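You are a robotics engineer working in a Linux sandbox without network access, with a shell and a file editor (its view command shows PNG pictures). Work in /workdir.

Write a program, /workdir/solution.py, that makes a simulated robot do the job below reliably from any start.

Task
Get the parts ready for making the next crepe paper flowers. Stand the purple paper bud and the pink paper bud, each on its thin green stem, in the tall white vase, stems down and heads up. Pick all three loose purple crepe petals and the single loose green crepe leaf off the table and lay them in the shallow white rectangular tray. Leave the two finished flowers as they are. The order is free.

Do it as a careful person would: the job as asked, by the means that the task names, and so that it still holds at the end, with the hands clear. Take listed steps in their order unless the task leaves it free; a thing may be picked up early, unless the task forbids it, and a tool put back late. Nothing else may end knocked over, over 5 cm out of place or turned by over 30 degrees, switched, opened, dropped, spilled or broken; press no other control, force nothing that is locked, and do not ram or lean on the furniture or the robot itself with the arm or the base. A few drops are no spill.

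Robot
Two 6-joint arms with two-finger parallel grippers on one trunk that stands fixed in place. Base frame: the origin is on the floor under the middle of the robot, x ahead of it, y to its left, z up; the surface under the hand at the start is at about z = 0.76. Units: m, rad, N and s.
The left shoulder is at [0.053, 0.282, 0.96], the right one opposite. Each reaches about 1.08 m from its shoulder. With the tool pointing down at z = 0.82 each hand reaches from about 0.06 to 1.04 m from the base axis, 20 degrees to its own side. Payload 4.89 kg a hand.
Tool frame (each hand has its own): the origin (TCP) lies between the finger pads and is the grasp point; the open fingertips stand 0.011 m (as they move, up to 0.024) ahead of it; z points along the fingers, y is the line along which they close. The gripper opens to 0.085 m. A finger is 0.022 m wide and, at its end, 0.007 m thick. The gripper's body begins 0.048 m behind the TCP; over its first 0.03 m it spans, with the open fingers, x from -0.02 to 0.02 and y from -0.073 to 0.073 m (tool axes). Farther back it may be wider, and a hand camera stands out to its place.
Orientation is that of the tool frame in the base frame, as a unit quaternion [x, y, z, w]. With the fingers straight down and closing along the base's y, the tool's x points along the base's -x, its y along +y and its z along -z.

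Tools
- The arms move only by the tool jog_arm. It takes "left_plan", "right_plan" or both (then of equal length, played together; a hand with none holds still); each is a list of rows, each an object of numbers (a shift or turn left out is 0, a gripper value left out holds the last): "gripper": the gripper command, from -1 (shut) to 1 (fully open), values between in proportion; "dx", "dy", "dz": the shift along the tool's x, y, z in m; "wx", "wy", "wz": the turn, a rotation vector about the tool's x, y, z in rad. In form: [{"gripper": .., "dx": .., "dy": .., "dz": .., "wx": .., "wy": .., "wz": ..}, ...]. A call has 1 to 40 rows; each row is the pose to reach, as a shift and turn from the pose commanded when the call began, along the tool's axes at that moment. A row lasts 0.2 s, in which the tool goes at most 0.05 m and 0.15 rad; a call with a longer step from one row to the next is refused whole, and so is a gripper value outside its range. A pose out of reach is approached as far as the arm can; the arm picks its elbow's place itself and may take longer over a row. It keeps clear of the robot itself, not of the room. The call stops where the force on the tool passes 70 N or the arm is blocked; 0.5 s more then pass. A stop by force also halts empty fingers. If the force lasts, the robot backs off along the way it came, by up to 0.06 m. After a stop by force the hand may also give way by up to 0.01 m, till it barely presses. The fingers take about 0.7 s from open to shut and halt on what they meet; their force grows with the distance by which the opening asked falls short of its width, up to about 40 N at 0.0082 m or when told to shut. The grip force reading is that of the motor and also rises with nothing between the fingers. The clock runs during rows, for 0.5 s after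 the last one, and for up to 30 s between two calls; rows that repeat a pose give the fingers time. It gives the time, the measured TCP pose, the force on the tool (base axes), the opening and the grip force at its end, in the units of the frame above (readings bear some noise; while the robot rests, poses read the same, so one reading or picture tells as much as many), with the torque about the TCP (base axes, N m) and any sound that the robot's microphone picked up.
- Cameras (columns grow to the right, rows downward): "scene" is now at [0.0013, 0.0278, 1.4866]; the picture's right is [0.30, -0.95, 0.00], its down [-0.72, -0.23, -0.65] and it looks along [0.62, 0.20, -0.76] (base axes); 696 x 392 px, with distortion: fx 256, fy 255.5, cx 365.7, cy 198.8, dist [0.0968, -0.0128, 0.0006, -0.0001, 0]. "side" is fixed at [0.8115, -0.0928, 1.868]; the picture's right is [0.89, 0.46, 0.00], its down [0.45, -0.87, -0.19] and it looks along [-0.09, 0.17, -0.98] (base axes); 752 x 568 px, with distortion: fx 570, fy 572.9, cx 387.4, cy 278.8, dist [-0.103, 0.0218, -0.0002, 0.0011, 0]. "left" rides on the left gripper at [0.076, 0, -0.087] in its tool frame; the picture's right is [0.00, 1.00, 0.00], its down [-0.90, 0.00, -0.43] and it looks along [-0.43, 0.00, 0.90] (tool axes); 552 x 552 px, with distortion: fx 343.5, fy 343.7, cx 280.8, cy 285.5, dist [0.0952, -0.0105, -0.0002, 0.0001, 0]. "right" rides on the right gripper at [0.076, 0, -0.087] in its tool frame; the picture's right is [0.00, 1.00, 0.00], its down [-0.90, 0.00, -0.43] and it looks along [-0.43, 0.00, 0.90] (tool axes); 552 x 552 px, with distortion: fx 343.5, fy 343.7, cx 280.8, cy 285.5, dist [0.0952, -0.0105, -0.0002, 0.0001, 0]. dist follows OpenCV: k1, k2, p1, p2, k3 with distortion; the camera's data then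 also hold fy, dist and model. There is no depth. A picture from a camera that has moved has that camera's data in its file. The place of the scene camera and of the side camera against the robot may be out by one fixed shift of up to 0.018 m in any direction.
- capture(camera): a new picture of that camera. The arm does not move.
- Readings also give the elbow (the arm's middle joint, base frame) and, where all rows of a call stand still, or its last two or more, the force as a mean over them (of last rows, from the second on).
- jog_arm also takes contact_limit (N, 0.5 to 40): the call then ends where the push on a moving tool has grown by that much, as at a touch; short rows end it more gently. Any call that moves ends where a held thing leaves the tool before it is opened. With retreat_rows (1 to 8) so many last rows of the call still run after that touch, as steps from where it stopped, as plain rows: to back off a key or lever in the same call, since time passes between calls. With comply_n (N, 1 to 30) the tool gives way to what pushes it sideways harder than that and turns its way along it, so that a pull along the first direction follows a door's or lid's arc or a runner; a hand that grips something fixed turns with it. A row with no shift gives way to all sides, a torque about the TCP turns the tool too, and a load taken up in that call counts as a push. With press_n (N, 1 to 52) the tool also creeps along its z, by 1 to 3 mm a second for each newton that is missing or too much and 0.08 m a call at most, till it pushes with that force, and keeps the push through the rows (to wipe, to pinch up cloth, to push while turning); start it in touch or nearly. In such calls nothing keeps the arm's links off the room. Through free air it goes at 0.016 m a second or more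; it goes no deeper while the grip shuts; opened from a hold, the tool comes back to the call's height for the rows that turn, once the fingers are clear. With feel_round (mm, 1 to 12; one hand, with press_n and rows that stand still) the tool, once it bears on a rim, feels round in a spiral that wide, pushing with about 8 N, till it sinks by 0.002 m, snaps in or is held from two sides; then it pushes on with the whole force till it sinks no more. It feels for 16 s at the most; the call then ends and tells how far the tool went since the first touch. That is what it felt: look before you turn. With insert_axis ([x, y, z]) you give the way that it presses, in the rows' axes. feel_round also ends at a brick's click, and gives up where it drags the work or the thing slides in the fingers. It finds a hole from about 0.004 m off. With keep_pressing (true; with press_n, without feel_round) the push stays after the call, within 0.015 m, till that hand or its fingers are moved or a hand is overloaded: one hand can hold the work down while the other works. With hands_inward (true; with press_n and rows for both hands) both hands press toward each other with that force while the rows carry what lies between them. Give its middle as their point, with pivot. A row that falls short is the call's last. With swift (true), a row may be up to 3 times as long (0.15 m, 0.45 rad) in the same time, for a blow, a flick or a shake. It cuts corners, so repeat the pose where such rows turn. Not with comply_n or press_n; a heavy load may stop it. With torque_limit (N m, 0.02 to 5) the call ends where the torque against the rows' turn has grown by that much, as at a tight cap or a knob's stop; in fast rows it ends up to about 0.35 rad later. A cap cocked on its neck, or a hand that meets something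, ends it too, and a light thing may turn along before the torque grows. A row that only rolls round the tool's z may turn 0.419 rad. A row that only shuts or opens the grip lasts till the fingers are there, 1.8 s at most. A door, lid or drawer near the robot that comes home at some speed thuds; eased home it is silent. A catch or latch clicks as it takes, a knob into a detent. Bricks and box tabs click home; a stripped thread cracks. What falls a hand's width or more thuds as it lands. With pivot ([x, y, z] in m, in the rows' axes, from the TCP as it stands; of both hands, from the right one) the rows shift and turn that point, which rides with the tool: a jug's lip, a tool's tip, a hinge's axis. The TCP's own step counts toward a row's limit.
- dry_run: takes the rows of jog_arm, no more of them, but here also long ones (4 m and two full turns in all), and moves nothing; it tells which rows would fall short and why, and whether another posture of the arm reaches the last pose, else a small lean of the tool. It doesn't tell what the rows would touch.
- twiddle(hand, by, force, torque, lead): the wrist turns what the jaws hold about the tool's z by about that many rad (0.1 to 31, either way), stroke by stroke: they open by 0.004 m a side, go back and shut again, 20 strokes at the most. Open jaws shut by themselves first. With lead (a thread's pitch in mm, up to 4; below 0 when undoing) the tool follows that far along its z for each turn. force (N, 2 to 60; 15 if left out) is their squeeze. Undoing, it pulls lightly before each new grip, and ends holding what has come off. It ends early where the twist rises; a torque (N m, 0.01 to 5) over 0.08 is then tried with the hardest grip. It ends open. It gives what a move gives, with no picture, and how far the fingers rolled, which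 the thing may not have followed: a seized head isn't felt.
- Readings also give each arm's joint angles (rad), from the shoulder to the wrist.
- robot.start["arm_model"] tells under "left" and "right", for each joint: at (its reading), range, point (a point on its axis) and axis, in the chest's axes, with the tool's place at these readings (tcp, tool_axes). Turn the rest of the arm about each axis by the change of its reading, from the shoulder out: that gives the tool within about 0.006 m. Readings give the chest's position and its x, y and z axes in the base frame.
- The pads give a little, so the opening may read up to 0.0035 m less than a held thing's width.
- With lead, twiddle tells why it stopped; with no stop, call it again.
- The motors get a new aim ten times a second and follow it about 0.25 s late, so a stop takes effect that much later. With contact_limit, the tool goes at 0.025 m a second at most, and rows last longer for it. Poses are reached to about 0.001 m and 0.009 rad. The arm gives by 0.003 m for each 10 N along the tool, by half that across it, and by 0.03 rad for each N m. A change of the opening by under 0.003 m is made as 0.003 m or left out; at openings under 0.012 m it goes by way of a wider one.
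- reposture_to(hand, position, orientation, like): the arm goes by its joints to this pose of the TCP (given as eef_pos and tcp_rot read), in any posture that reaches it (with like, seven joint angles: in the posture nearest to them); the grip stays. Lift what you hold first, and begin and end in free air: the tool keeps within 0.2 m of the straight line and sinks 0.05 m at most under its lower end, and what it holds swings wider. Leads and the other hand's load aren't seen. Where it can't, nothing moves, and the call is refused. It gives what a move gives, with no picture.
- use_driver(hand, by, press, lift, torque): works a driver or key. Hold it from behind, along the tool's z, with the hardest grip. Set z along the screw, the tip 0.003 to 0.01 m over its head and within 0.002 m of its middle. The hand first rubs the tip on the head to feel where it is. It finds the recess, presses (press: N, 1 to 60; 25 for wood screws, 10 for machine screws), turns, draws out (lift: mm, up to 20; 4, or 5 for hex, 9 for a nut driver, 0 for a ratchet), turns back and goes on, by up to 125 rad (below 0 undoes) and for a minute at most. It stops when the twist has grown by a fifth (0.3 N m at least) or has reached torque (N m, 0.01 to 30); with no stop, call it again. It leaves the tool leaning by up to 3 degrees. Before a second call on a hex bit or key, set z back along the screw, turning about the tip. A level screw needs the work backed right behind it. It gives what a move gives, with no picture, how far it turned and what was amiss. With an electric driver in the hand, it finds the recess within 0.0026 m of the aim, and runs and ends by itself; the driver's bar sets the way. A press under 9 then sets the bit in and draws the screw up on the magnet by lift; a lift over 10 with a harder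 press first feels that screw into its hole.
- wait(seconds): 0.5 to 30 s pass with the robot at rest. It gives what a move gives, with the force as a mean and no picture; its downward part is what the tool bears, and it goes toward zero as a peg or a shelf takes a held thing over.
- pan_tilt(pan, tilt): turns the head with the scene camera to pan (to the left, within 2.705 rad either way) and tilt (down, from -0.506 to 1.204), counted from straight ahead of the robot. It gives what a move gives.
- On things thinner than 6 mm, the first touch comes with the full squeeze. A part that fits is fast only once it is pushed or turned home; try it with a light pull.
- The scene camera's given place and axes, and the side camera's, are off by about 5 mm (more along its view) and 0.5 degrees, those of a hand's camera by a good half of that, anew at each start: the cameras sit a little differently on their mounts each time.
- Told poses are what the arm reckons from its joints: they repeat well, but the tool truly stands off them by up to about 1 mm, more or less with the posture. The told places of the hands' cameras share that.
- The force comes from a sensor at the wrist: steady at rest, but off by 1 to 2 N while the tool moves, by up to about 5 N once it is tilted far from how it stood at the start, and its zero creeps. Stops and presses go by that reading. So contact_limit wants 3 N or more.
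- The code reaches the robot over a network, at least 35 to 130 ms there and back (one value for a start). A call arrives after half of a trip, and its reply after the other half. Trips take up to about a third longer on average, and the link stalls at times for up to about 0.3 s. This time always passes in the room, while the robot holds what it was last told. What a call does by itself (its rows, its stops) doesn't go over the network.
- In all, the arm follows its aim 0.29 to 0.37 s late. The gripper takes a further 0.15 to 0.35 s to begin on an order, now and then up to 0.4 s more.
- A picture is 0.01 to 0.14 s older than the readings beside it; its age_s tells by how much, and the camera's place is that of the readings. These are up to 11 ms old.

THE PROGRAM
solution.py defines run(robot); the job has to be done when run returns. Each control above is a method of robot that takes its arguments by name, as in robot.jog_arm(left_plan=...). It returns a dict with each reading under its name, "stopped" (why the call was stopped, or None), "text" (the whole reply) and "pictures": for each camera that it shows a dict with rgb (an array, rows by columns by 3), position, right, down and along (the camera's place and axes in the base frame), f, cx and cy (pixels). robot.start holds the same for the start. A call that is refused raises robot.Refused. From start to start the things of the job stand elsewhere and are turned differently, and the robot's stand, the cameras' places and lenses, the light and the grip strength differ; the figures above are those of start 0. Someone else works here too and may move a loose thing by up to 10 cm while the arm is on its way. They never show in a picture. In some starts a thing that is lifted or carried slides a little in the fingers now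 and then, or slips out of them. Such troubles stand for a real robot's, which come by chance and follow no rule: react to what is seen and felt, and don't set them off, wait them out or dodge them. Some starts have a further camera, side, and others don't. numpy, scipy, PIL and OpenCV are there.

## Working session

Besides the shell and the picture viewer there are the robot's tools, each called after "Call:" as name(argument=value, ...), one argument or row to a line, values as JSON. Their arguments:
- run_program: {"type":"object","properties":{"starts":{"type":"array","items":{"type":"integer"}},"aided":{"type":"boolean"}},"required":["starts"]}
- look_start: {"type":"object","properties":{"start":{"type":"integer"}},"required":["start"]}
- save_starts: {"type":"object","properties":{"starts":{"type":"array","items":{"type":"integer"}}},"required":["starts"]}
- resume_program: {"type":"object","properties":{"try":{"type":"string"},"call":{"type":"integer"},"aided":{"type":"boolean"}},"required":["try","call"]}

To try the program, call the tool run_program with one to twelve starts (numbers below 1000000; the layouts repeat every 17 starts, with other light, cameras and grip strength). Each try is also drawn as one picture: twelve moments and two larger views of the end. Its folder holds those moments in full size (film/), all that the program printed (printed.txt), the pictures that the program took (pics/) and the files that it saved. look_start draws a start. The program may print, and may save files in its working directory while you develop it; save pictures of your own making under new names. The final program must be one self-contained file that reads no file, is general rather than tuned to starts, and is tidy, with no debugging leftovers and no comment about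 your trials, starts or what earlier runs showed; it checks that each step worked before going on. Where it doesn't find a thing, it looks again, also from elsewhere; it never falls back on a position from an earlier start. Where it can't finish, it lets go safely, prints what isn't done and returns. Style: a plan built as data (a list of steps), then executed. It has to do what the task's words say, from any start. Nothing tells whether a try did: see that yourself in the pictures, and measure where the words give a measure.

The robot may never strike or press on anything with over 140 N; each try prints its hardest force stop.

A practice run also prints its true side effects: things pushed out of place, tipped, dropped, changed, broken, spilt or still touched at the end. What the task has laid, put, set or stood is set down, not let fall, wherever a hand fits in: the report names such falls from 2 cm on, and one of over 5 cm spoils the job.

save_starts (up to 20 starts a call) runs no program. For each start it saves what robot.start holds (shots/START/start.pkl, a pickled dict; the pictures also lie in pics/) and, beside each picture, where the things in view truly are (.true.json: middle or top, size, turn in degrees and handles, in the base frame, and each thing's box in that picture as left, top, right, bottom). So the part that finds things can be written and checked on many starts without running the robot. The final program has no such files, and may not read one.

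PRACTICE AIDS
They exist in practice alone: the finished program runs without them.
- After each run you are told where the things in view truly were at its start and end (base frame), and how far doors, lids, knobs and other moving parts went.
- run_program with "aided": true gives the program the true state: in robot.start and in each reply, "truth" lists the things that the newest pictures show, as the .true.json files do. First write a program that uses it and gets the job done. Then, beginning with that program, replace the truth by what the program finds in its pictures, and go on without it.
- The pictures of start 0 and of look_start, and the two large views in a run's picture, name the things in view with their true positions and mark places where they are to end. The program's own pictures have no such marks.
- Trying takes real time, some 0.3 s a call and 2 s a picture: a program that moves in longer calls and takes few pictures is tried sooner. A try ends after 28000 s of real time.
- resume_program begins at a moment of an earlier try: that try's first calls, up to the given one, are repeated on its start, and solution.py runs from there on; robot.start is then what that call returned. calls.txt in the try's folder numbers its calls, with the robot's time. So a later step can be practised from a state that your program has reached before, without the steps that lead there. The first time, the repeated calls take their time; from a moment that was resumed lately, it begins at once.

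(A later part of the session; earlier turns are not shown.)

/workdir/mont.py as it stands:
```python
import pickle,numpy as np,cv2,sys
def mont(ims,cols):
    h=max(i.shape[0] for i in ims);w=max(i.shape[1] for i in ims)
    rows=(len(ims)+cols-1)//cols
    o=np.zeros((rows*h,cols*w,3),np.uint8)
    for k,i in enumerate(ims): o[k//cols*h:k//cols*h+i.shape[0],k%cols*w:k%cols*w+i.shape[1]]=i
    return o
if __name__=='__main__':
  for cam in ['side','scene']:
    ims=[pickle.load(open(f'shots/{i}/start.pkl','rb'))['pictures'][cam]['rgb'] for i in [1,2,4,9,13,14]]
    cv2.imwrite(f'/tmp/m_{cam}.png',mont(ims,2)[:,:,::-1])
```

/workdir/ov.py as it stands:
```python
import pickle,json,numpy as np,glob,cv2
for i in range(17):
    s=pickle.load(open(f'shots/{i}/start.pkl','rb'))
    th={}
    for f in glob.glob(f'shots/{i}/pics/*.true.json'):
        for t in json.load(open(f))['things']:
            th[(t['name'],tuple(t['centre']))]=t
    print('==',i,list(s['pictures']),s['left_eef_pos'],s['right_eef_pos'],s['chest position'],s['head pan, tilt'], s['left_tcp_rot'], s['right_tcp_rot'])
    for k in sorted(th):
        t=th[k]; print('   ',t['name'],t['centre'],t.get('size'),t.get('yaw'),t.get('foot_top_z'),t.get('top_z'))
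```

View /tmp/m_side.png

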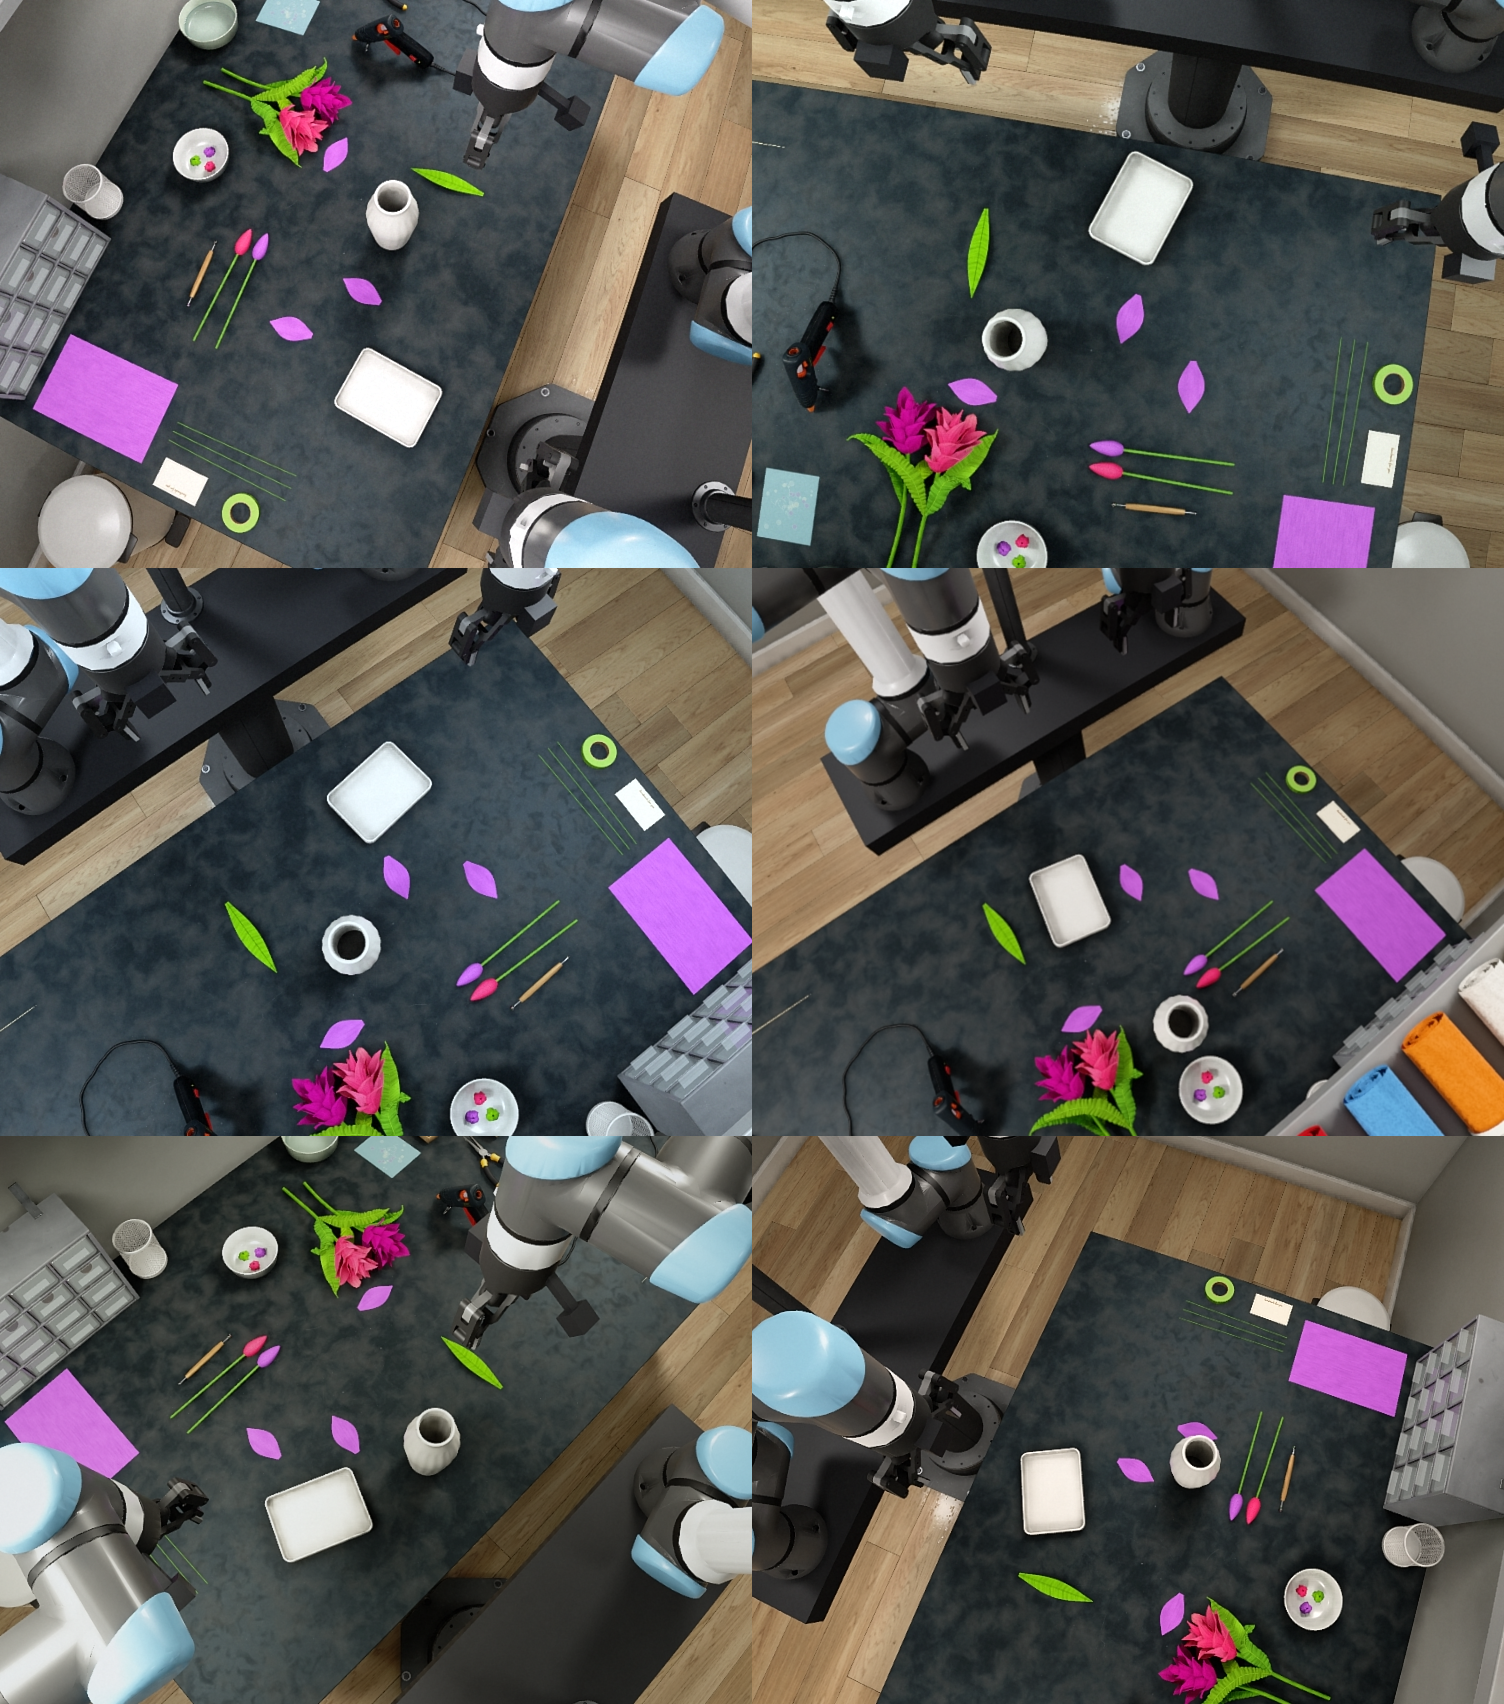

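View /tmp/m_scene.png

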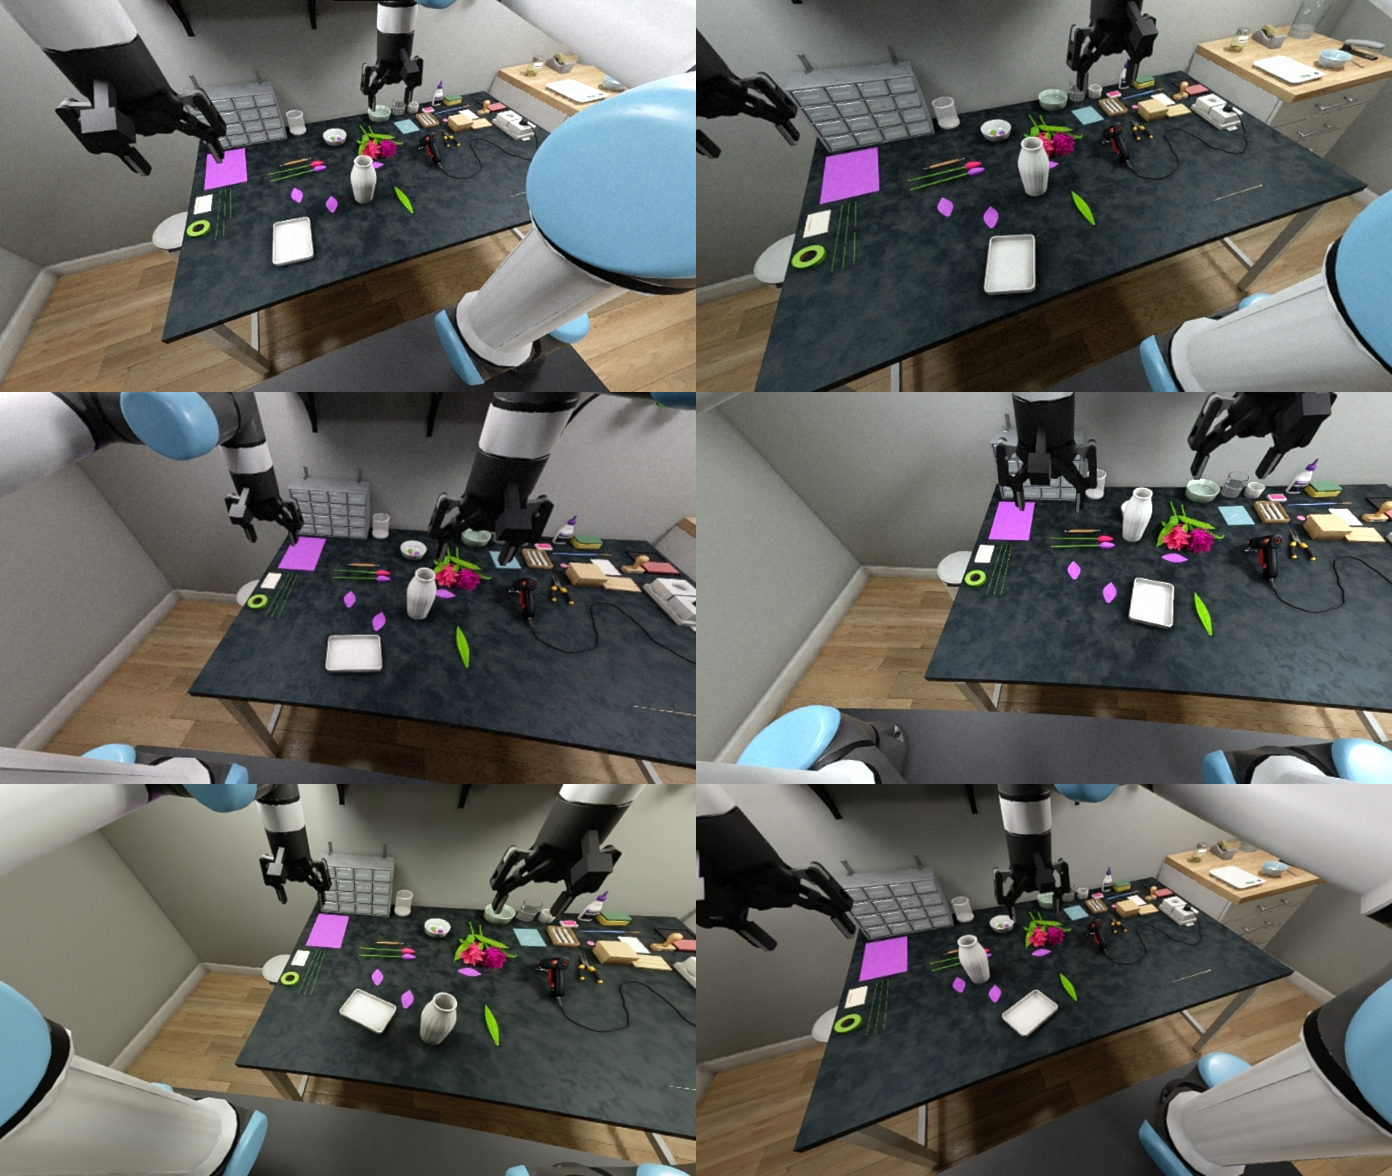

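Call:
save_starts(
  starts=[17,18,19,20,21,22,23,24,25,26,27,28,29,30,31,32,33,1000,5003,90001],
)

```text
shots/17: start.pkl, pics/000_scene.true.json, pics/000_right.true.json, pics/000_left.true.json, pics/000_side.true.json
shots/18: start.pkl, pics/000_scene.true.json, pics/000_right.true.json, pics/000_left.true.json, pics/000_side.true.json
shots/19: start.pkl, pics/000_scene.true.json, pics/000_right.true.json, pics/000_left.true.json, pics/000_side.true.json
shots/20: start.pkl, pics/000_scene.true.json, pics/000_right.true.json, pics/000_left.true.json, pics/000_side.true.json
shots/21: start.pkl, pics/000_scene.true.json, pics/000_right.true.json, pics/000_left.true.json, pics/000_side.true.json
shots/22: start.pkl, pics/000_scene.true.json, pics/000_right.true.json, pics/000_left.true.json, pics/000_side.true.json
shots/23: start.pkl, pics/000_scene.true.json, pics/000_right.true.json, pics/000_left.true.json, pics/000_side.true.json
shots/24: start.pkl, pics/000_scene.true.json, pics/000_right.true.json, pics/000_left.true.json, pics/000_side.true.json
shots/25: start.pkl, pics/000_scene.true.json, pics/000_right.true.json, pics/000_left.true.json, pics/000_side.true.json
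shots/26: start.pkl, pics/000_scene.true.json, pics/000_right.true.json, pics/000_left.true.json, pics/000_side.true.json
shots/27: start.pkl, pics/000_scene.true.json, pics/000_right.true.json, pics/000_left.true.json, pics/000_side.true.json
shots/28: start.pkl, pics/000_scene.true.json, pics/000_right.true.json, pics/000_left.true.json, pics/000_side.true.json
shots/29: start.pkl, pics/000_scene.true.json, pics/000_right.true.json, pics/000_left.true.json, pics/000_side.true.json
shots/30: start.pkl, pics/000_scene.true.json, pics/000_right.true.json, pics/000_left.true.json, pics/000_side.true.json
shots/31: start.pkl, pics/000_scene.true.json, pics/000_right.true.json, pics/000_left.true.json, pics/000_side.true.json
shots/32: start.pkl, pics/000_scene.true.json, pics/000_right.true.json, pics/000_left.true.json, pics/000_side.true.json
shots/33: start.pkl, pics/000_scene.true.json, pics/000_right.true.json, pics/000_left.true.json, pics/000_side.true.json
shots/1000: start.pkl, pics/000_scene.true.json, pics/000_right.true.json, pics/000_left.true.json, pics/000_side.true.json
shots/5003: start.pkl, pics/000_scene.true.json, pics/000_right.true.json, pics/000_left.true.json, pics/000_side.true.json
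shots/90001: start.pkl, pics/000_scene.true.json, pics/000_right.true.json, pics/000_left.true.json, pics/000_side.true.json
```

```bash
cd /workdir; sed -i 's/for i in range(17):/import sys\nfor i in map(int,sys.argv[1:]):/' ov.py; python3 ov.py 17 18 19 20 21 22 23 24 25 26 27 28 29 30 31 32 33 1000 5003 90001 | grep -v "crepe petal" | cut -c1-170 | grep -E "==|vase|leaf"
```

```text
== 17 ['scene', 'right', 'left', 'side'] [0.4776, 0.2945, 1.2579] [0.3757, -0.0994, 1.2693] [-0.0, 0.0, 0.9599] [-0.26, 0.855] [-0.001, 1.0, 0.0, 0.0] [0.001, 1.0, 0.0, 0
    crepe leaf [0.65, -0.25, 0.762] None None None 0.768
    tall vase [0.99, -0.079, 0.855] [0.095, 0.097, 0.19] -103.0 [0.76, 0.95] None
== 18 ['scene', 'right', 'left', 'side'] [0.4539, 0.138, 1.2344] [0.4975, -0.2578, 1.183] [-0.0001, 0.0002, 0.9601] [-0.529, 0.878] [0.0, 1.0, 0.0, 0.0] [0.0, 1.0, 0.0, 0
    crepe leaf [0.6, -0.4, 0.762] None None None 0.768
    tall vase [0.66, -0.251, 0.855] [0.095, 0.097, 0.19] -66.0 [0.76, 0.95] None
== 19 ['scene', 'right', 'left', 'side'] [0.5208, 0.2089, 1.1613] [0.5578, -0.2973, 1.1853] [0.0001, 0.0001, 0.96] [0.178, 0.838] [0.0, 1.0, 0.0, 0.001] [0.0, 1.0, 0.0, 0
    crepe leaf [0.6, -0.35, 0.762] None None None 0.768
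    tall vase [0.735, -0.237, 0.855] [0.095, 0.097, 0.19] -89.0 [0.76, 0.95] None
== 20 ['scene', 'right', 'left', 'side'] [0.446, 0.1612, 1.209] [0.4524, -0.1426, 1.1898] [0.0001, 0.0001, 0.96] [-0.173, 0.944] [0.0, 1.0, 0.0, 0.0] [0.0, 1.0, 0.0, 0.00
    crepe leaf [0.6, -0.3, 0.762] None None None 0.768
    tall vase [0.784, -0.054, 0.855] [0.095, 0.097, 0.19] 74.0 [0.76, 0.95] None
== 21 ['scene', 'right', 'left', 'side'] [0.569, 0.2271, 1.1807] [0.4523, -0.1424, 1.2266] [-0.0001, 0.0, 0.96] [-0.182, 0.757] [0.0, 1.0, 0.0, 0.0] [0.001, 1.0, 0.0, 0.0
    crepe leaf [0.55, -0.25, 0.762] None None None 0.768
    tall vase [0.676, -0.106, 0.855] [0.095, 0.097, 0.19] -166.0 [0.76, 0.95] None
== 22 ['scene', 'right', 'left', 'side'] [0.4109, 0.237, 1.2619] [0.5329, -0.1745, 1.1747] [0.0001, -0.0001, 0.9601] [0.059, 0.768] [0.0, 1.0, 0.0, 0.001] [0.0, 1.0, 0.0,
    crepe leaf [0.55, -0.2, 0.762] None None None 0.768
    tall vase [0.657, -0.103, 0.855] [0.095, 0.097, 0.19] -37.0 [0.76, 0.95] None
== 23 ['scene', 'right', 'left', 'side'] [0.5229, 0.3183, 1.2042] [0.5275, -0.1911, 1.2012] [0.0001, 0.0, 0.96] [-0.002, 0.663] [0.0, 1.0, 0.0, -0.001] [0.0, 1.0, -0.001,
    crepe leaf [0.65, -0.25, 0.762] None None None 0.768
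    tall vase [0.768, -0.057, 0.855] [0.095, 0.097, 0.19] 60.0 [0.76, 0.95] None
== 24 ['scene', 'right', 'left', 'side'] [0.4222, 0.2163, 1.2672] [0.4503, -0.1481, 1.2366] [0.0, 0.0, 0.9599] [0.309, 0.866] [0.0, 1.0, 0.0, 0.0] [0.0, 1.0, 0.0, 0.0]
    crepe leaf [0.65, -0.25, 0.762] None None None 0.768
    tall vase [0.791, -0.155, 0.855] [0.095, 0.097, 0.19] 172.0 [0.76, 0.95] None
== 25 ['scene', 'right', 'left', 'side'] [0.494, 0.2647, 1.2462] [0.5399, -0.1497, 1.1651] [-0.0002, -0.0002, 0.9601] [0.276, 0.782] [0.0, 1.0, 0.0, 0.0] [0.0, 1.0, 0.0, 
    crepe leaf [0.55, -0.25, 0.762] None None None 0.768
    tall vase [0.673, -0.144, 0.855] [0.095, 0.097, 0.19] -45.0 [0.76, 0.95] None
== 26 ['scene', 'right', 'left', 'side'] [0.4672, 0.0813, 1.1685] [0.4144, -0.2306, 1.2635] [-0.0, 0.0, 0.9599] [-0.253, 0.71] [0.0, 1.0, 0.0, 0.0] [0.0, 1.0, 0.0, 0.001]
    crepe leaf [0.5, -0.4, 0.762] None None None 0.768
    tall vase [0.858, -0.219, 0.855] [0.095, 0.097, 0.19] 176.0 [0.76, 0.95] None
== 27 ['scene', 'right', 'left', 'side'] [0.4511, 0.1446, 1.2189] [0.4928, -0.2672, 1.2417] [0.0, 0.0002, 0.9599] [-0.328, 0.874] [0.0, 1.0, 0.0, 0.001] [0.001, 1.0, 0.0,
    crepe leaf [0.55, -0.25, 0.762] None None None 0.768
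    tall vase [0.726, -0.331, 0.855] [0.095, 0.097, 0.19] -104.0 [0.76, 0.95] None
== 28 ['scene', 'right', 'left', 'side'] [0.5405, 0.1503, 1.1753] [0.4879, -0.2761, 1.1754] [0.0002, -0.0, 0.96] [-0.18, 0.717] [0.0, 1.0, 0.0, 0.001] [0.0, 1.0, 0.0, 0.0
    crepe leaf [0.6, -0.35, 0.762] None None None 0.768
    tall vase [0.698, -0.195, 0.855] [0.095, 0.097, 0.19] -32.0 [0.76, 0.95] None
== 29 ['scene', 'right', 'left', 'side'] [0.5081, 0.2373, 1.2101] [0.5345, -0.1682, 1.1638] [0.0, 0.0, 0.9601] [0.229, 0.993] [-0.001, 1.0, 0.0, 0.0] [0.0, 1.0, 0.0, 0.0]
    crepe leaf [0.6, -0.3, 0.762] None None None 0.768
    tall vase [0.68, -0.151, 0.855] [0.095, 0.097, 0.19] 150.0 [0.76, 0.95] None
== 30 ['scene', 'right', 'left', 'side'] [0.4362, 0.1869, 1.2478] [0.5118, -0.2294, 1.1924] [-0.0001, 0.0001, 0.9598] [-0.445, 0.976] [0.0, 1.0, 0.0, 0.001] [0.0, 1.0, 0.
    crepe leaf [0.5, -0.35, 0.762] None None None 0.768
    tall vase [0.425, -0.149, 0.855] [0.095, 0.097, 0.19] -15.0 [0.76, 0.95] None
== 31 ['scene', 'right', 'left', 'side'] [0.3702, 0.1168, 1.2702] [0.4446, -0.1638, 1.2482] [-0.0001, -0.0001, 0.96] [-0.276, 0.801] [0.0, 1.0, 0.0, 0.0] [0.0, 1.0, 0.0, 
    crepe leaf [0.6, -0.3, 0.762] None None None 0.768
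    tall vase [0.775, 0.021, 0.855] [0.095, 0.097, 0.19] 170.0 [0.76, 0.95] None
== 32 ['scene', 'right', 'left', 'side'] [0.5056, 0.2425, 1.2364] [0.5505, -0.306, 1.1922] [-0.0, -0.0, 0.9601] [-0.225, 0.792] [0.0, 1.0, 0.0, 0.0] [0.001, 1.0, 0.0, 0.0
    crepe leaf [0.6, -0.35, 0.762] None None None 0.768
    tall vase [0.801, -0.055, 0.855] [0.095, 0.097, 0.19] -179.0 [0.76, 0.95] None
== 33 ['scene', 'right', 'left', 'side'] [0.5333, 0.173, 1.1785] [0.608, -0.3109, 1.1675] [0.0001, 0.0001, 0.9599] [-0.106, 0.829] [-0.001, 1.0, 0.0, 0.002] [0.0, 1.0, 0.
    crepe leaf [0.6, -0.35, 0.762] None None None 0.768
    tall vase [0.678, -0.233, 0.855] [0.095, 0.097, 0.19] -157.0 [0.76, 0.95] None
== 1000 ['scene', 'right', 'left', 'side'] [0.5131, 0.2241, 1.19] [0.5035, -0.2456, 1.203] [0.0, 0.0, 0.96] [-0.159, 0.789] [0.002, 1.0, -0.001, 0.001] [0.0, 1.0, -0.001,
    crepe leaf [0.6, -0.3, 0.762] None None None 0.768
    tall vase [0.775, 0.021, 0.855] [0.095, 0.097, 0.19] 170.0 [0.76, 0.95] None
== 5003 ['scene', 'right', 'left', 'side'] [0.4774, 0.294, 1.2439] [0.4646, -0.0943, 1.1619] [-0.0, 0.0001, 0.9601] [-0.182, 0.853] [0.0, 1.0, 0.0, 0.0] [-0.001, 1.0, 0.0
    crepe leaf [0.55, -0.2, 0.762] None None None 0.768
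    tall vase [0.657, -0.103, 0.855] [0.095, 0.097, 0.19] -37.0 [0.76, 0.95] None
== 90001 ['scene', 'right', 'left', 'side'] [0.4195, 0.2217, 1.2646] [0.4451, -0.1654, 1.2439] [-0.0, 0.0001, 0.96] [0.271, 0.866] [0.001, 1.0, 0.001, 0.002] [0.001, 1.0,
    crepe leaf [0.6, -0.3, 0.762] None None None 0.768
    tall vase [0.784, -0.054, 0.855] [0.095, 0.097, 0.19] 74.0 [0.76, 0.95] None
```

```bash
mkdir -p /workdir/dev; cd /workdir; cat > dev/xlib.py <<'E'
import numpy as np, cv2, time
from scipy.spatial.transform import Rotation as Rot
np.set_printoptions(precision=4, suppress=True, linewidth=160)
def unit(v):
    v=np.asarray(v,float); return v/np.linalg.norm(v)
def frame(x,z):
    z=unit(z); x=np.asarray(x,float); x=unit(x-z*(x@z)); return np.column_stack([x,np.cross(z,x),z])
class X:
    def __init__(s,robot):
        s.r=robot; s.last=robot.start; s.n=0
    def pose(s,h):
        return np.array(s.last[h+'_eef_pos']),Rot.from_quat(s.last[h+'_tcp_rot']).as_matrix()
    def rep(s,h,tag=''):
        l=s.last
        print(tag,'t',l['t'],'p',l[h+'_eef_pos'],'F',l[h+'_contact_force'],'gap',l[h+'_finger_gap'],'gf',l[h+'_finger_force'],'stop',l['stopped'],list(l.get('pictures',{})))
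    def jog(s,h,rows,tag='',**k):
        s.last=s.r.jog_arm(**{h+'_plan':rows},**k); s.rep(h,tag); return s.last
    def go(s,h,p,R=None,g=None,step=0.04,tag='go',**k):
        p0,R0=s.pose(h)
        R=R0 if R is None else R
        d=R0.T@(np.asarray(p)-p0); w=Rot.from_matrix(R0.T@R).as_rotvec()
        n=max(1,int(np.ceil(max(np.linalg.norm(d)/step,np.linalg.norm(w)/0.14))))
        rows=[]
        for i in range(1,n+1):
            a=d*i/n;b=w*i/n
            r=dict(dx=a[0],dy=a[1],dz=a[2],wx=b[0],wy=b[1],wz=b[2]); r={k_:float(v) for k_,v in r.items()}
            if g is not None: r['gripper']=g
            rows.append(r)
        return s.jog(h,rows,tag,**k)
    def cap(s,c):
        r=s.r.capture(camera=c); return r['pictures'][c]
def G(w): return 2*w/0.085-1
def truth(robot,name):
    return [t for t in robot.start['truth'] if t['name']==name]
E
cat > dev/e1.py <<'E'
def run(robot):
    x=X(robot)
    print(type(robot.start['truth']), robot.start['truth'][:1] if isinstance(robot.start['truth'],list) else robot.start['truth'])
    h='left'
    p=np.array([0.713,0.156,0.76]); R=frame([-1,0,0],[0,0,-1])
    x.go(h,p+[0,0,0.15],R,g=G(0.03)); print(x.last['text']); print({k:type(v) for k,v in x.last.items()})
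    x.go(h,p+[0,0,0.05],R); x.cap(h)
    x.go(h,p+[0,0,0.01],R,step=0.004,contact_limit=3); print(x.last['text']);x.cap(h)
    x.jog(h,[{}]*3,'press',press_n=5); print(x.last['text'])
    x.jog(h,[{'gripper':-1}]*6,'shut',press_n=5); print(x.last['text']);x.cap(h)
    x.go(h,p+[0,0,0.12],R,step=0.02); print(x.last['text']);x.cap(h)
    x.go('right',[0.713,-0.1,0.95],frame([0,0,1],[0,1,-0.3])); x.cap('right')
E
cat dev/xlib.py dev/e1.py > solution.py
```

```text
(no output)
```

```bash
cd /workdir; sed -i 's/\[0.713,0.156,0.76\]); R=frame(\[-1,0,0\]/[0.717,0.032,0.76]); R=frame([-1,0.15,0]/; s/\[0.713,-0.1,0.95\]/[0.717,-0.12,0.90]/' dev/e1.py; sed -i "s/^    h='left'/    h='left'; x.go('right',[0.5,-0.35,1.15])/" dev/e1.py; cat dev/xlib.py dev/e1.py > solution.py
```

```text
(no output)
```

Call:
run_program(
  starts=[0],
  aided=true,
)

```text
start 0: the program ran to its end; ended at 20 s after 13 calls; force stops 0; side effects: petal is still touched; picture: runs/003_start0/film.png
truly, at the start (base frame, m): paper bud middle [0.934, 0.126, 0.767], turned -88.0 degrees; tall vase middle [0.99, -0.079, 0.855], turned -103.0 degrees; paper bud middle [0.975, 0.131, 0.767], turned -91.0 degrees; crepe petal middle [0.887, -0.214, 0.761], its own corners [[0.874, -0.189, 0.762], [0.868, -0.229, 0.762], [0.903, -0.233, 0.762], [0.905, -0.192, 0.762]], 100% lying open; petal tray middle [0.484, 0.07, 0.771], turned -147.0 degrees; crepe petal middle [0.717, 0.032, 0.761], its own corners [[0.691, 0.021, 0.762], [0.731, 0.011, 0.762], [0.737, 0.047, 0.762], [0.696, 0.052, 0.761]], 100% lying open; crepe petal middle [0.813, 0.156, 0.761], its own corners [[0.791, 0.138, 0.762], [0.831, 0.14, 0.762], [0.828, 0.175, 0.762], [0.788, 0.17, 0.761]], 100%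 lying open; crepe leaf middle [0.65, -0.25, 0.762], its own corners [[0.607, -0.264, 0.76], [0.681, -0.263, 0.76], [0.68, -0.236, 0.766], [0.607, -0.24, 0.766]], 100% lying open
truly, at the end (base frame, m): paper bud middle [0.934, 0.126, 0.767], turned -88.0 degrees; tall vase middle [0.99, -0.079, 0.855], turned -103.0 degrees; paper bud middle [0.975, 0.131, 0.767], turned -91.0 degrees; crepe petal middle [0.887, -0.214, 0.761], its own corners [[0.874, -0.189, 0.762], [0.868, -0.229, 0.762], [0.903, -0.233, 0.762], [0.905, -0.192, 0.762]], 100% lying open; petal tray middle [0.484, 0.07, 0.771], turned -147.0 degrees; crepe petal middle [0.717, 0.031, 0.859], its own corners [[0.693, 0.032, 0.853], [0.732, 0.024, 0.852], [0.734, 0.034, 0.851], [0.695, 0.039, 0.853]], 42% lying open; crepe petal middle [0.813, 0.156, 0.761], its own corners [[0.791, 0.138, 0.762], [0.831, 0.14, 0.762], [0.828, 0.175, 0.762], [0.788, 0.17, 0.761]], 100% lying open; crepe leaf middle [0.65, -0.25, 0.762], its own corners [[0.607, -0.264, 0.76], [0.681, -0.263, 0.76], [0.68, -0.236, 0.766], [0.607, -0.24, 0.766]], 100% lying open; pink paper flower middle [1.075, -0.261, 0.792], turned -90.0 degrees; magenta paper flower middle [1.056, -0.324, 0.793], turned -90.0 degrees; ball tool middle [1.025, 0.128, 0.765], turned -86.0 degrees; florist wire middle [0.81, 0.403, 0.761]; glue gun middle [0.863, -0.488, 0.821], turned -90.0 degrees; florist wire middle [0.81, 0.424, 0.761]; crumpled paper scrap middle [1.117, -0.081, 0.772], turned 10.0 degrees; scrap dish middle [1.135, -0.09, 0.78], turned -90.0 degrees
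truly, parts that move: glue gun trigger turns from 0 (shut) to 18 (open) degrees: -0 at the start, -0 to -0 on the way, -0 at the end
5, 1.1498]
right_tcp_rot: [0.0, 1.0, 0.0, 0.001]
right_contact_force: [0.3, 0.2, 0.4]
right_mean force: [0.08, 0.29, 0.21]
right_moment: [-0.02, 0.04, 0.02]
right_finger_gap: 0.0853
right_finger_force: 0.1
right_joint angles: [-0.148, -0.159, 0.0, 1.7, 1.541, 1.571, -0.148]
right_elbow: [-0.006, -0.4033, 1.3802]
left joints allow a turn about the tool's z of: [3.142, -2.793]
chest position: [-0.0002, -0.0, 0.9599]
chest axes: [[1.0, 0.0, 0.0002], [0.0, 1.0, 0.0], [-0.0002, 0.0, 1.0]]
head pan, tilt: [0.307, 0.862]
shut t 13.6 p [0.7174, 0.0318, 0.7855] F [0.3, -0.8, 5.5] gap 0.0015 gf 40.1 stop None []
t: 13.6
left_eef_pos: [0.7174, 0.0318, 0.7855]
left_tcp_rot: [0.074, 0.997, -0.002, 0.005]
left_contact_force: [0.3, -0.8, 5.5]
left_mean force: [0.43, -0.63, 5.23]
left_moment: [0.02, 0.0, 0.01]
left_finger_gap: 0.0015
left_finger_force: 40.1
left_joint angles: [0.356, 0.853, 0.0, 1.293, 2.157, 1.571, 0.209]
left_elbow: [0.358, 0.3019, 1.24]
right_eef_pos: [0.4996, -0.3501, 1.1498]
right_tcp_rot: [0.0, 1.0, 0.0, 0.001]
right_contact_force: [0.3, 0.0, 0.2]
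right_mean force: [0.08, 0.28, 0.23]
right_moment: [-0.01, 0.04, 0.01]
right_finger_gap: 0.0853
right_finger_force: 0.0
right_joint angles: [-0.148, -0.159, 0.0, 1.7, 1.541, 1.571, -0.148]
right_elbow: [-0.006, -0.4033, 1.3802]
left joints allow a turn about the tool's z of: [3.142, -2.793]
chest position: [-0.0002, -0.0, 0.9599]
chest axes: [[1.0, 0.0, 0.0001], [0.0, 1.0, 0.0], [-0.0001, 0.0, 1.0]]
head pan, tilt: [0.307, 0.862]
go t 15.5 p [0.7173, 0.0321, 0.8774] F [0.2, 0.1, -0.2] gap 0.0015 gf 39.5 stop None []
t: 15.5
left_eef_pos: [0.7173, 0.0321, 0.8774]
left_tcp_rot: [0.074, 0.997, 0.003, -0.005]
left_contact_force: [0.2, 0.1, -0.2]
left_moment: [-0.03, 0.05, 0.01]
left_finger_gap: 0.0015
left_finger_force: 39.5
left_joint angles: [0.358, 0.756, 0.0, 1.204, 1.95, 1.573, 0.209]
left_elbow: [0.3311, 0.3111, 1.269]
right_eef_pos: [0.4997, -0.35, 1.1497]
right_tcp_rot: [0.0, 1.0, 0.0, 0.001]
right_contact_force: [-0.3, 0.3, 0.4]
right_moment: [-0.04, -0.04, 0.01]
right_finger_gap: 0.0853
right_finger_force: 0.1
right_joint angles: [-0.148, -0.159, 0.0, 1.7, 1.541, 1.571, -0.148]
right_elbow: [-0.006, -0.4033, 1.3802]
left joints allow a turn about the tool's z of: [3.142, -2.793]
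chest position: [-0.0001, -0.0, 0.9599]
chest axes: [[1.0, 0.0, 0.0], [0.0, 1.0, 0.0], [0.0, 0.0, 1.0]]
head pan, tilt: [0.307, 0.862]
go t 19.6 p [0.7168, -0.1197, 0.8998] F [-5.0, -2.8, -9.3] gap 0.0853 gf 0.1 stop None []
```

```bash
cd /workdir; ls runs/003_start0 runs/003_start0/*/; cat runs/003_start0/calls.txt | cut -c1-200; grep -vE "^(left|right)_|^chest|^head|^t:" runs/003_start0/printed.txt | cut -c1-900
```

```text
runs/003_start0:
calls.txt
film
film.png
pics
printed.txt
solution.py

runs/003_start0/film/:
00_0s.png
01_0s.png
02_6s.png
03_6s.png
04_6s.png
05_14s.png
06_14s.png
07_20s.png
08_20s.png
09_20s.png
10_20s.png
11_20s.png

runs/003_start0/pics/:
000_left.json
000_left.png
000_right.json
000_right.png
000_scene.json
000_scene.png
000_side.json
000_side.png
005_left.json
005_left.png
007_left.json
007_left.png
011_left.json
011_left.png
013_left.json
013_left.png
016_right.json
016_right.png
1 2.0 s jog_arm
2 4.7 s jog_arm
3 6.1 s jog_arm
4 6.2 s capture
5 8.7 s jog_arm
6 8.8 s capture
7 10.2 s jog_arm
8 13.6 s jog_arm
9 13.8 s capture
10 15.5 s jog_arm
11 15.7 s capture
12 19.6 s jog_arm
13 19.7 s capture
<class 'list'> [{'name': 'paper bud', 'centre': [0.934, 0.126, 0.767], 'size': [0.247, 0.024, 0.021], 'yaw': -88.0, 'tilt': 2, 'foot_top_z': [0.752, 0.782]}]
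go t 2.0 p [0.4995, -0.3497, 1.15] F [-0.3, 1.5, -0.2] gap 0.0853 gf 0.0 stop None []
go t 4.7 p [0.7164, 0.0316, 0.9099] F [0.1, -0.5, 0.6] gap 0.03 gf 0.1 stop None []
left joints allow a turn about the tool's z of: [3.142, -2.793]
{'stopped': <class 'NoneType'>, 'text': <class 'str'>, 't': <class 'float'>, 'left_eef_pos': <class 'list'>, 'left_tcp_rot': <class 'list'>, 'left_contact_force': <class 'list'>, 'left_moment': <class 'list'>, 'left_finger_gap': <class 'float'>, 'left_finger_force': <class 'float'>, 'left_joint angles': <class 'list'>, 'left_elbow': <class 'list'>, 'right_eef_pos': <class 'list'>, 'right_tcp_rot': <class 'list'>, 'right_contact_force': <class 'list'>, 'right_moment': <class 'list'>, 'right_finger_gap': <class 'float'>, 'right_finger_force': <class 'float'>, 'right_joint angles': <class 'list'>, 'right_elbow': <class 'list'>, "left joints allow a turn about the tool's z of": <class 'list'>, 'chest position': <class 'list'>, 'chest axes': <class 'list'>, 'head pan, tilt': <class 'list'>, 'truth': <class 'list'>, 'pictures': <class 'dict'>}
go t 6.1 p [0.7175, 0.0316, 0.8101] F [-0.3, -0.3, 0.0] gap 0.03 gf 0.1 stop None []
go t 8.7 p [0.717, 0.0318, 0.7846] F [0.3, 0.1, 1.9] gap 0.0304 gf 0.2 stop stopped in row 9 (left hand): the force on the tool changed by as much as was asked; the commanded pose now lies on the row's line, as far along as the tool got []
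left joints allow a turn about the tool's z of: [3.142, -2.793]
stopped in row 9 (left hand): the force on the tool changed by as much as was asked; the commanded pose now lies on the row's line, as far along as the tool got
press t 10.2 p [0.7171, 0.0318, 0.7845] F [-1.1, 0.2, 5.7] gap 0.0304 gf 0.6 stop None []
left joints allow a turn about the tool's z of: [3.142, -2.793]
shut t 13.6 p [0.7174, 0.0318, 0.7855] F [0.3, -0.8, 5.5] gap 0.0015 gf 40.1 stop None []
left joints allow a turn about the tool's z of: [3.142, -2.793]
go t 15.5 p [0.7173, 0.0321, 0.8774] F [0.2, 0.1, -0.2] gap 0.0015 gf 39.5 stop None []
left joints allow a turn about the tool's z of: [3.142, -2.793]
go t 19.6 p [0.7168, -0.1197, 0.8998] F [-5.0, -2.8, -9.3] gap 0.0853 gf 0.1 stop None []
```

View /workdir/runs/003_start0/film.png

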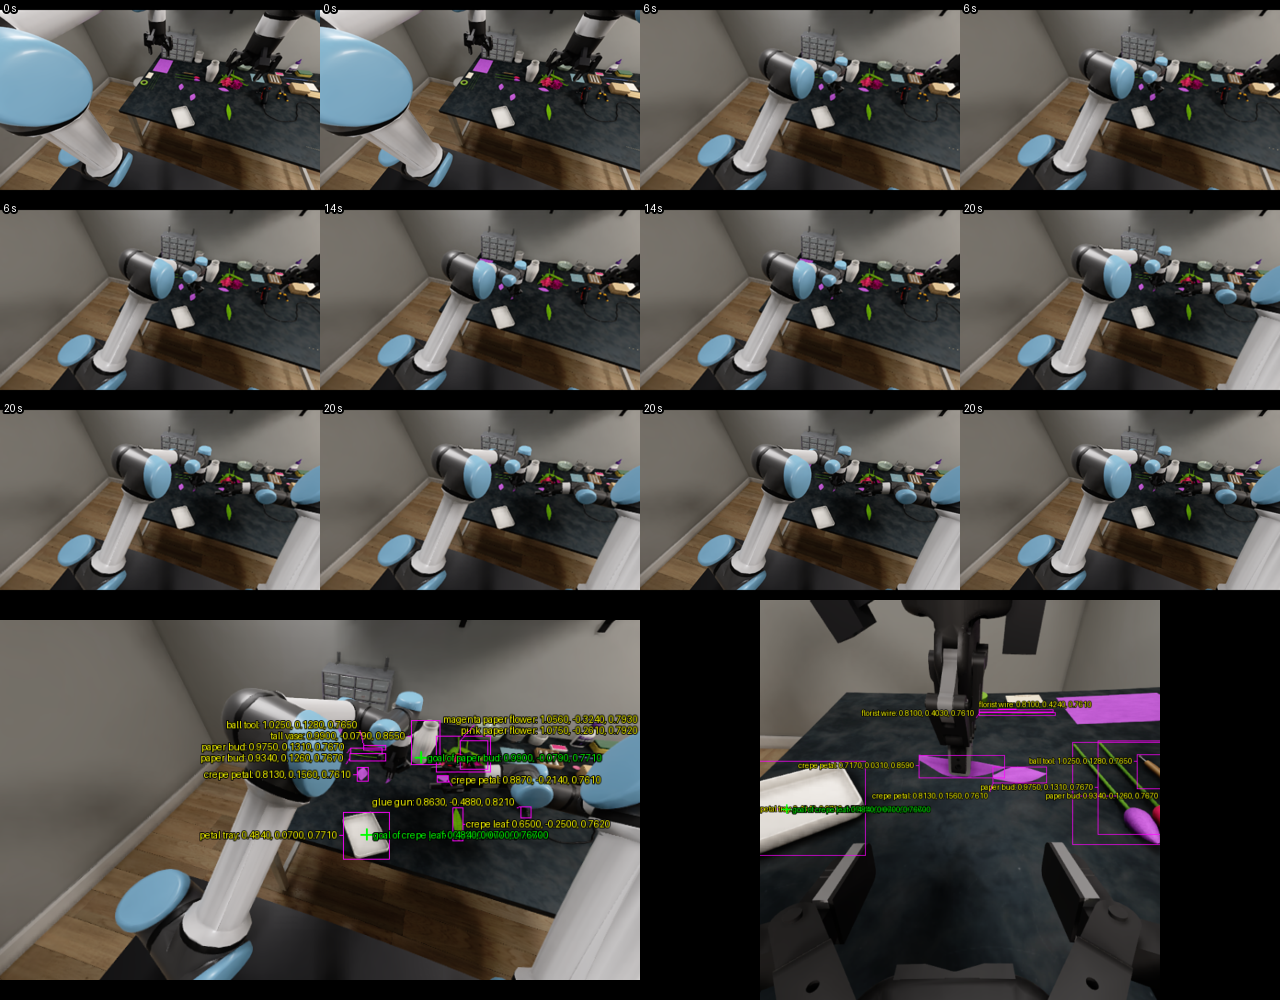

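```bash
cd /workdir; cat > dev/m.py <<'E'
import sys,cv2,numpy as np,os
sys.path.insert(0,'/workdir')
from mont import mont
cols=int(sys.argv[1]); sc=float(sys.argv[2]); ims=[]
for f in sys.argv[3:]:
    i=cv2.imread(f); i=cv2.resize(i,None,fx=sc,fy=sc,interpolation=cv2.INTER_AREA)
    cv2.putText(i,os.path.basename(f)[:-4],(3,14),0,0.5,(0,255,255),1); ims.append(i)
cv2.imwrite('/tmp/m.png',mont(ims,cols))
E
python3 dev/m.py 3 1 runs/003_start0/pics/0{05,07,11,13}_left.png runs/003_start0/pics/016_right.png
```

```text
(no output)
```

View /tmp/m.png

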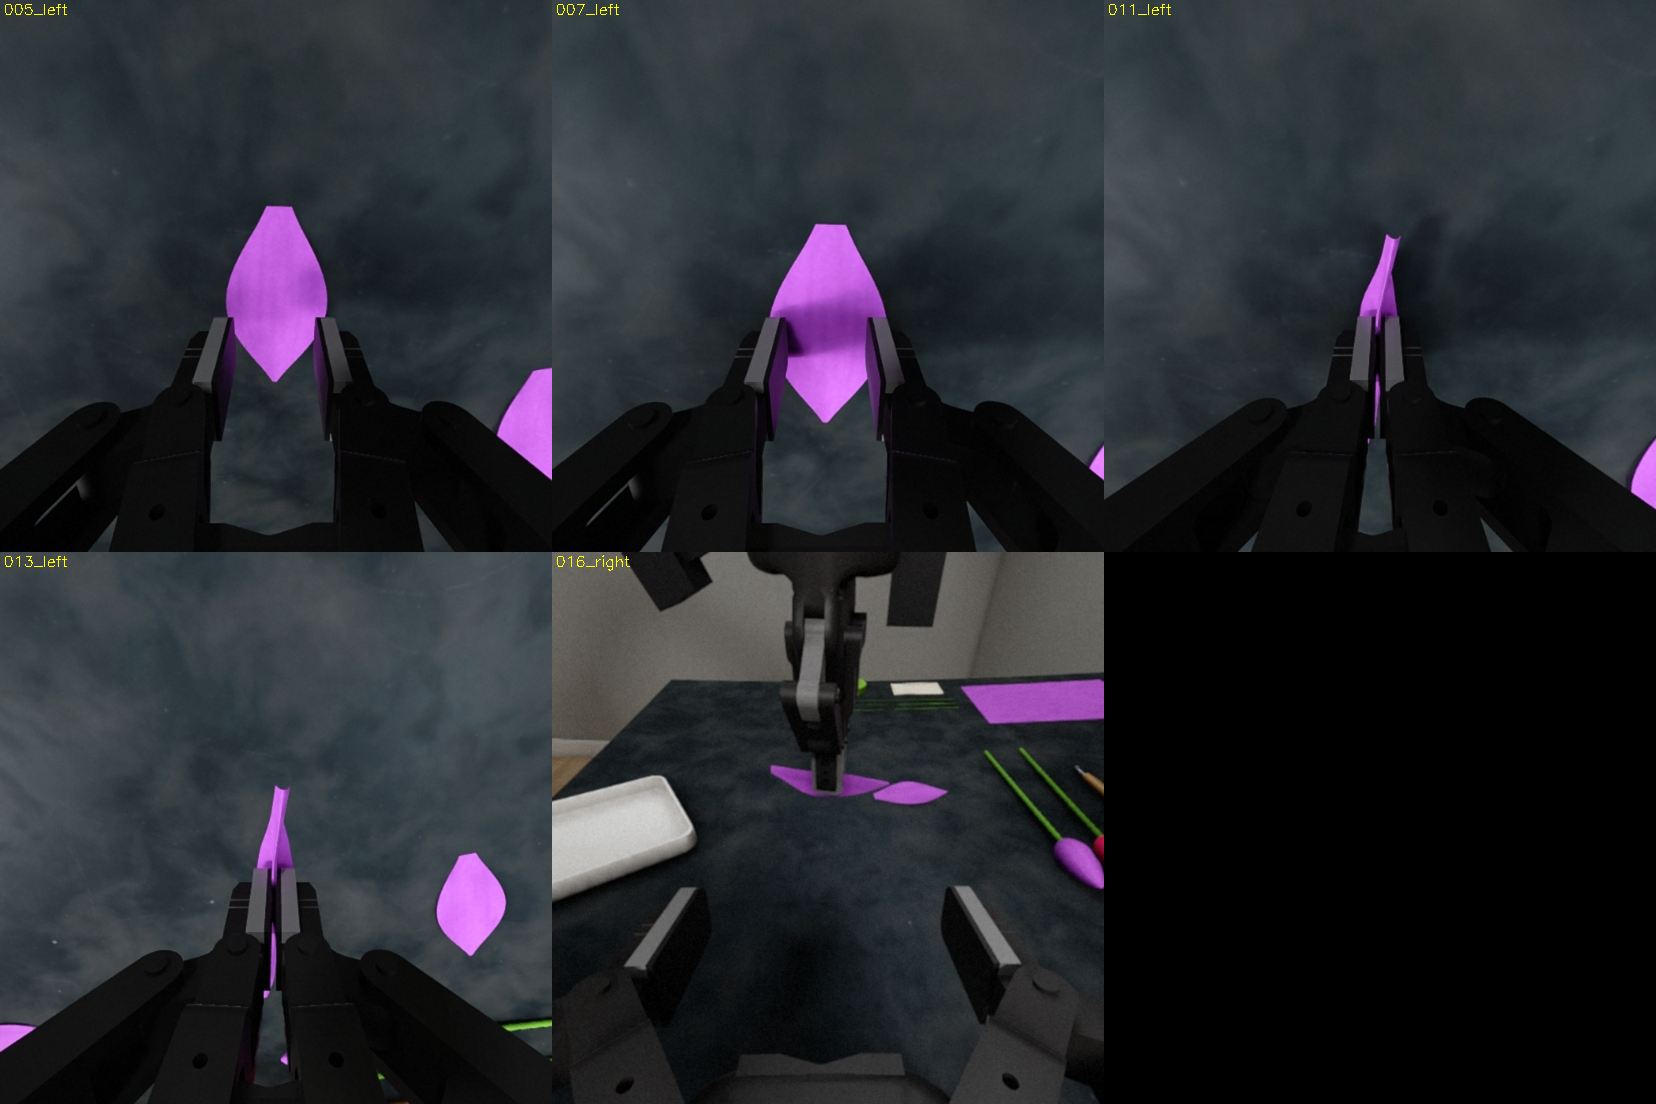

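```bash
cd /workdir; cat > dev/e2.py <<'E'
def pinch(x,h,p,R,w=0.03,f=5):
    x.go(h,p+[0,0,0.15],R,g=G(w)); x.cap(h)
    x.go(h,p+[0,0,0.04],R)
    x.go(h,p+[0,0,0.01],R,step=0.004,contact_limit=3);x.cap(h)
    x.jog(h,[{}]*2+[{'gripper':-1}]*3,'shut',press_n=f);x.cap(h)
    x.go(h,p+[0,0,0.15],R,step=0.02);x.cap(h)
def lay(x,h,p,R,z):
    x.go(h,[p[0],p[1],0.91],R); x.cap(h)
    x.go(h,[p[0],p[1],z+0.01],R)
    x.go(h,[p[0],p[1],z],R,step=0.003,contact_limit=3); x.cap(h)
    x.jog(h,[{'gripper':G(w)} for w in (0.012,0.02,0.03,0.04,0.04)]); x.cap(h)
    x.go(h,[p[0],p[1],0.91],R,step=0.02); x.cap(h)
    print([t for t in x.r.capture(camera='side')['truth'] if 'crepe' in t['name']])
def run(robot):
    x=X(robot)
    h='left'; x.go('right',[0.5,-0.35,1.15])
    D=[0,0,-1]
    a=np.radians(-147); u=np.array([np.cos(a),np.sin(a),0]); v=np.array([-u[1],u[0],0]); c=np.array([0.484,0.07,0.76])
    pinch(x,h,np.array([0.717,0.032,0.76]),frame([-1,0.15,0],D))
    lay(x,h,c+0.04*u,frame(-v,D),0.796)
    pinch(x,h,np.array([0.813,0.156,0.76]),frame([0,1,0],D),w=0.035)
    lay(x,h,c-0.04*u,frame(u,D),0.796)
    x.go(h,[0.5,0.35,1.15],frame([-1,0,0],D))
    h='right'
    pinch(x,h,np.array([0.65,-0.25,0.76]),frame([-1,0,0],D),w=0.04)
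    a+=np.radians(-30)
    lay(x,h,c,frame([np.cos(a),np.sin(a),0],D),0.798)
    x.go(h,[0.5,-0.3,1.15],frame([-1,0,0],D))
    # gripper portraits
    x.go('left',[0.6,0.15,1.0],frame([-1,0,0],D),g=G(0.03))
    x.go('right',[0.6,-0.15,1.15],frame([-0.0,-0.3,-1],[0,1,-0.5])); x.cap('right')
    x.go('left',[0.6,0.15,1.0],frame([0,1,0],D),g=G(0.03)); x.cap('right')
    x.jog('left',[{'gripper':G(0.015)}]); x.cap('right')
    x.jog('left',[{'gripper':G(0.045)}]); x.cap('right')
    x.go('left',[0.5,0.35,1.15],frame([-1,0,0],D),g=1)
    x.go('right',[0.85,-0.12,1.1],frame([-1,-0.3,0],[0.5,0.15,-1])); x.cap('right')
    x.go('right',[0.75,-0.14,0.92],frame([0,0,-1],[1,0.25,-0.45])); x.cap('right')
    x.go('right',[0.5,-0.3,1.15],frame([-1,0,0],D))
    x.go('left',[0.9,0.16,0.9],frame([0,1,0],[0.2,-0.1,-1])); x.cap('left')
    x.go('left',[0.9,0.08,0.85],frame([0,1,0],[0.3,-0.1,-1])); x.cap('left')
E
cat dev/xlib.py dev/e2.py > solution.py
```

```text
(no output)
```

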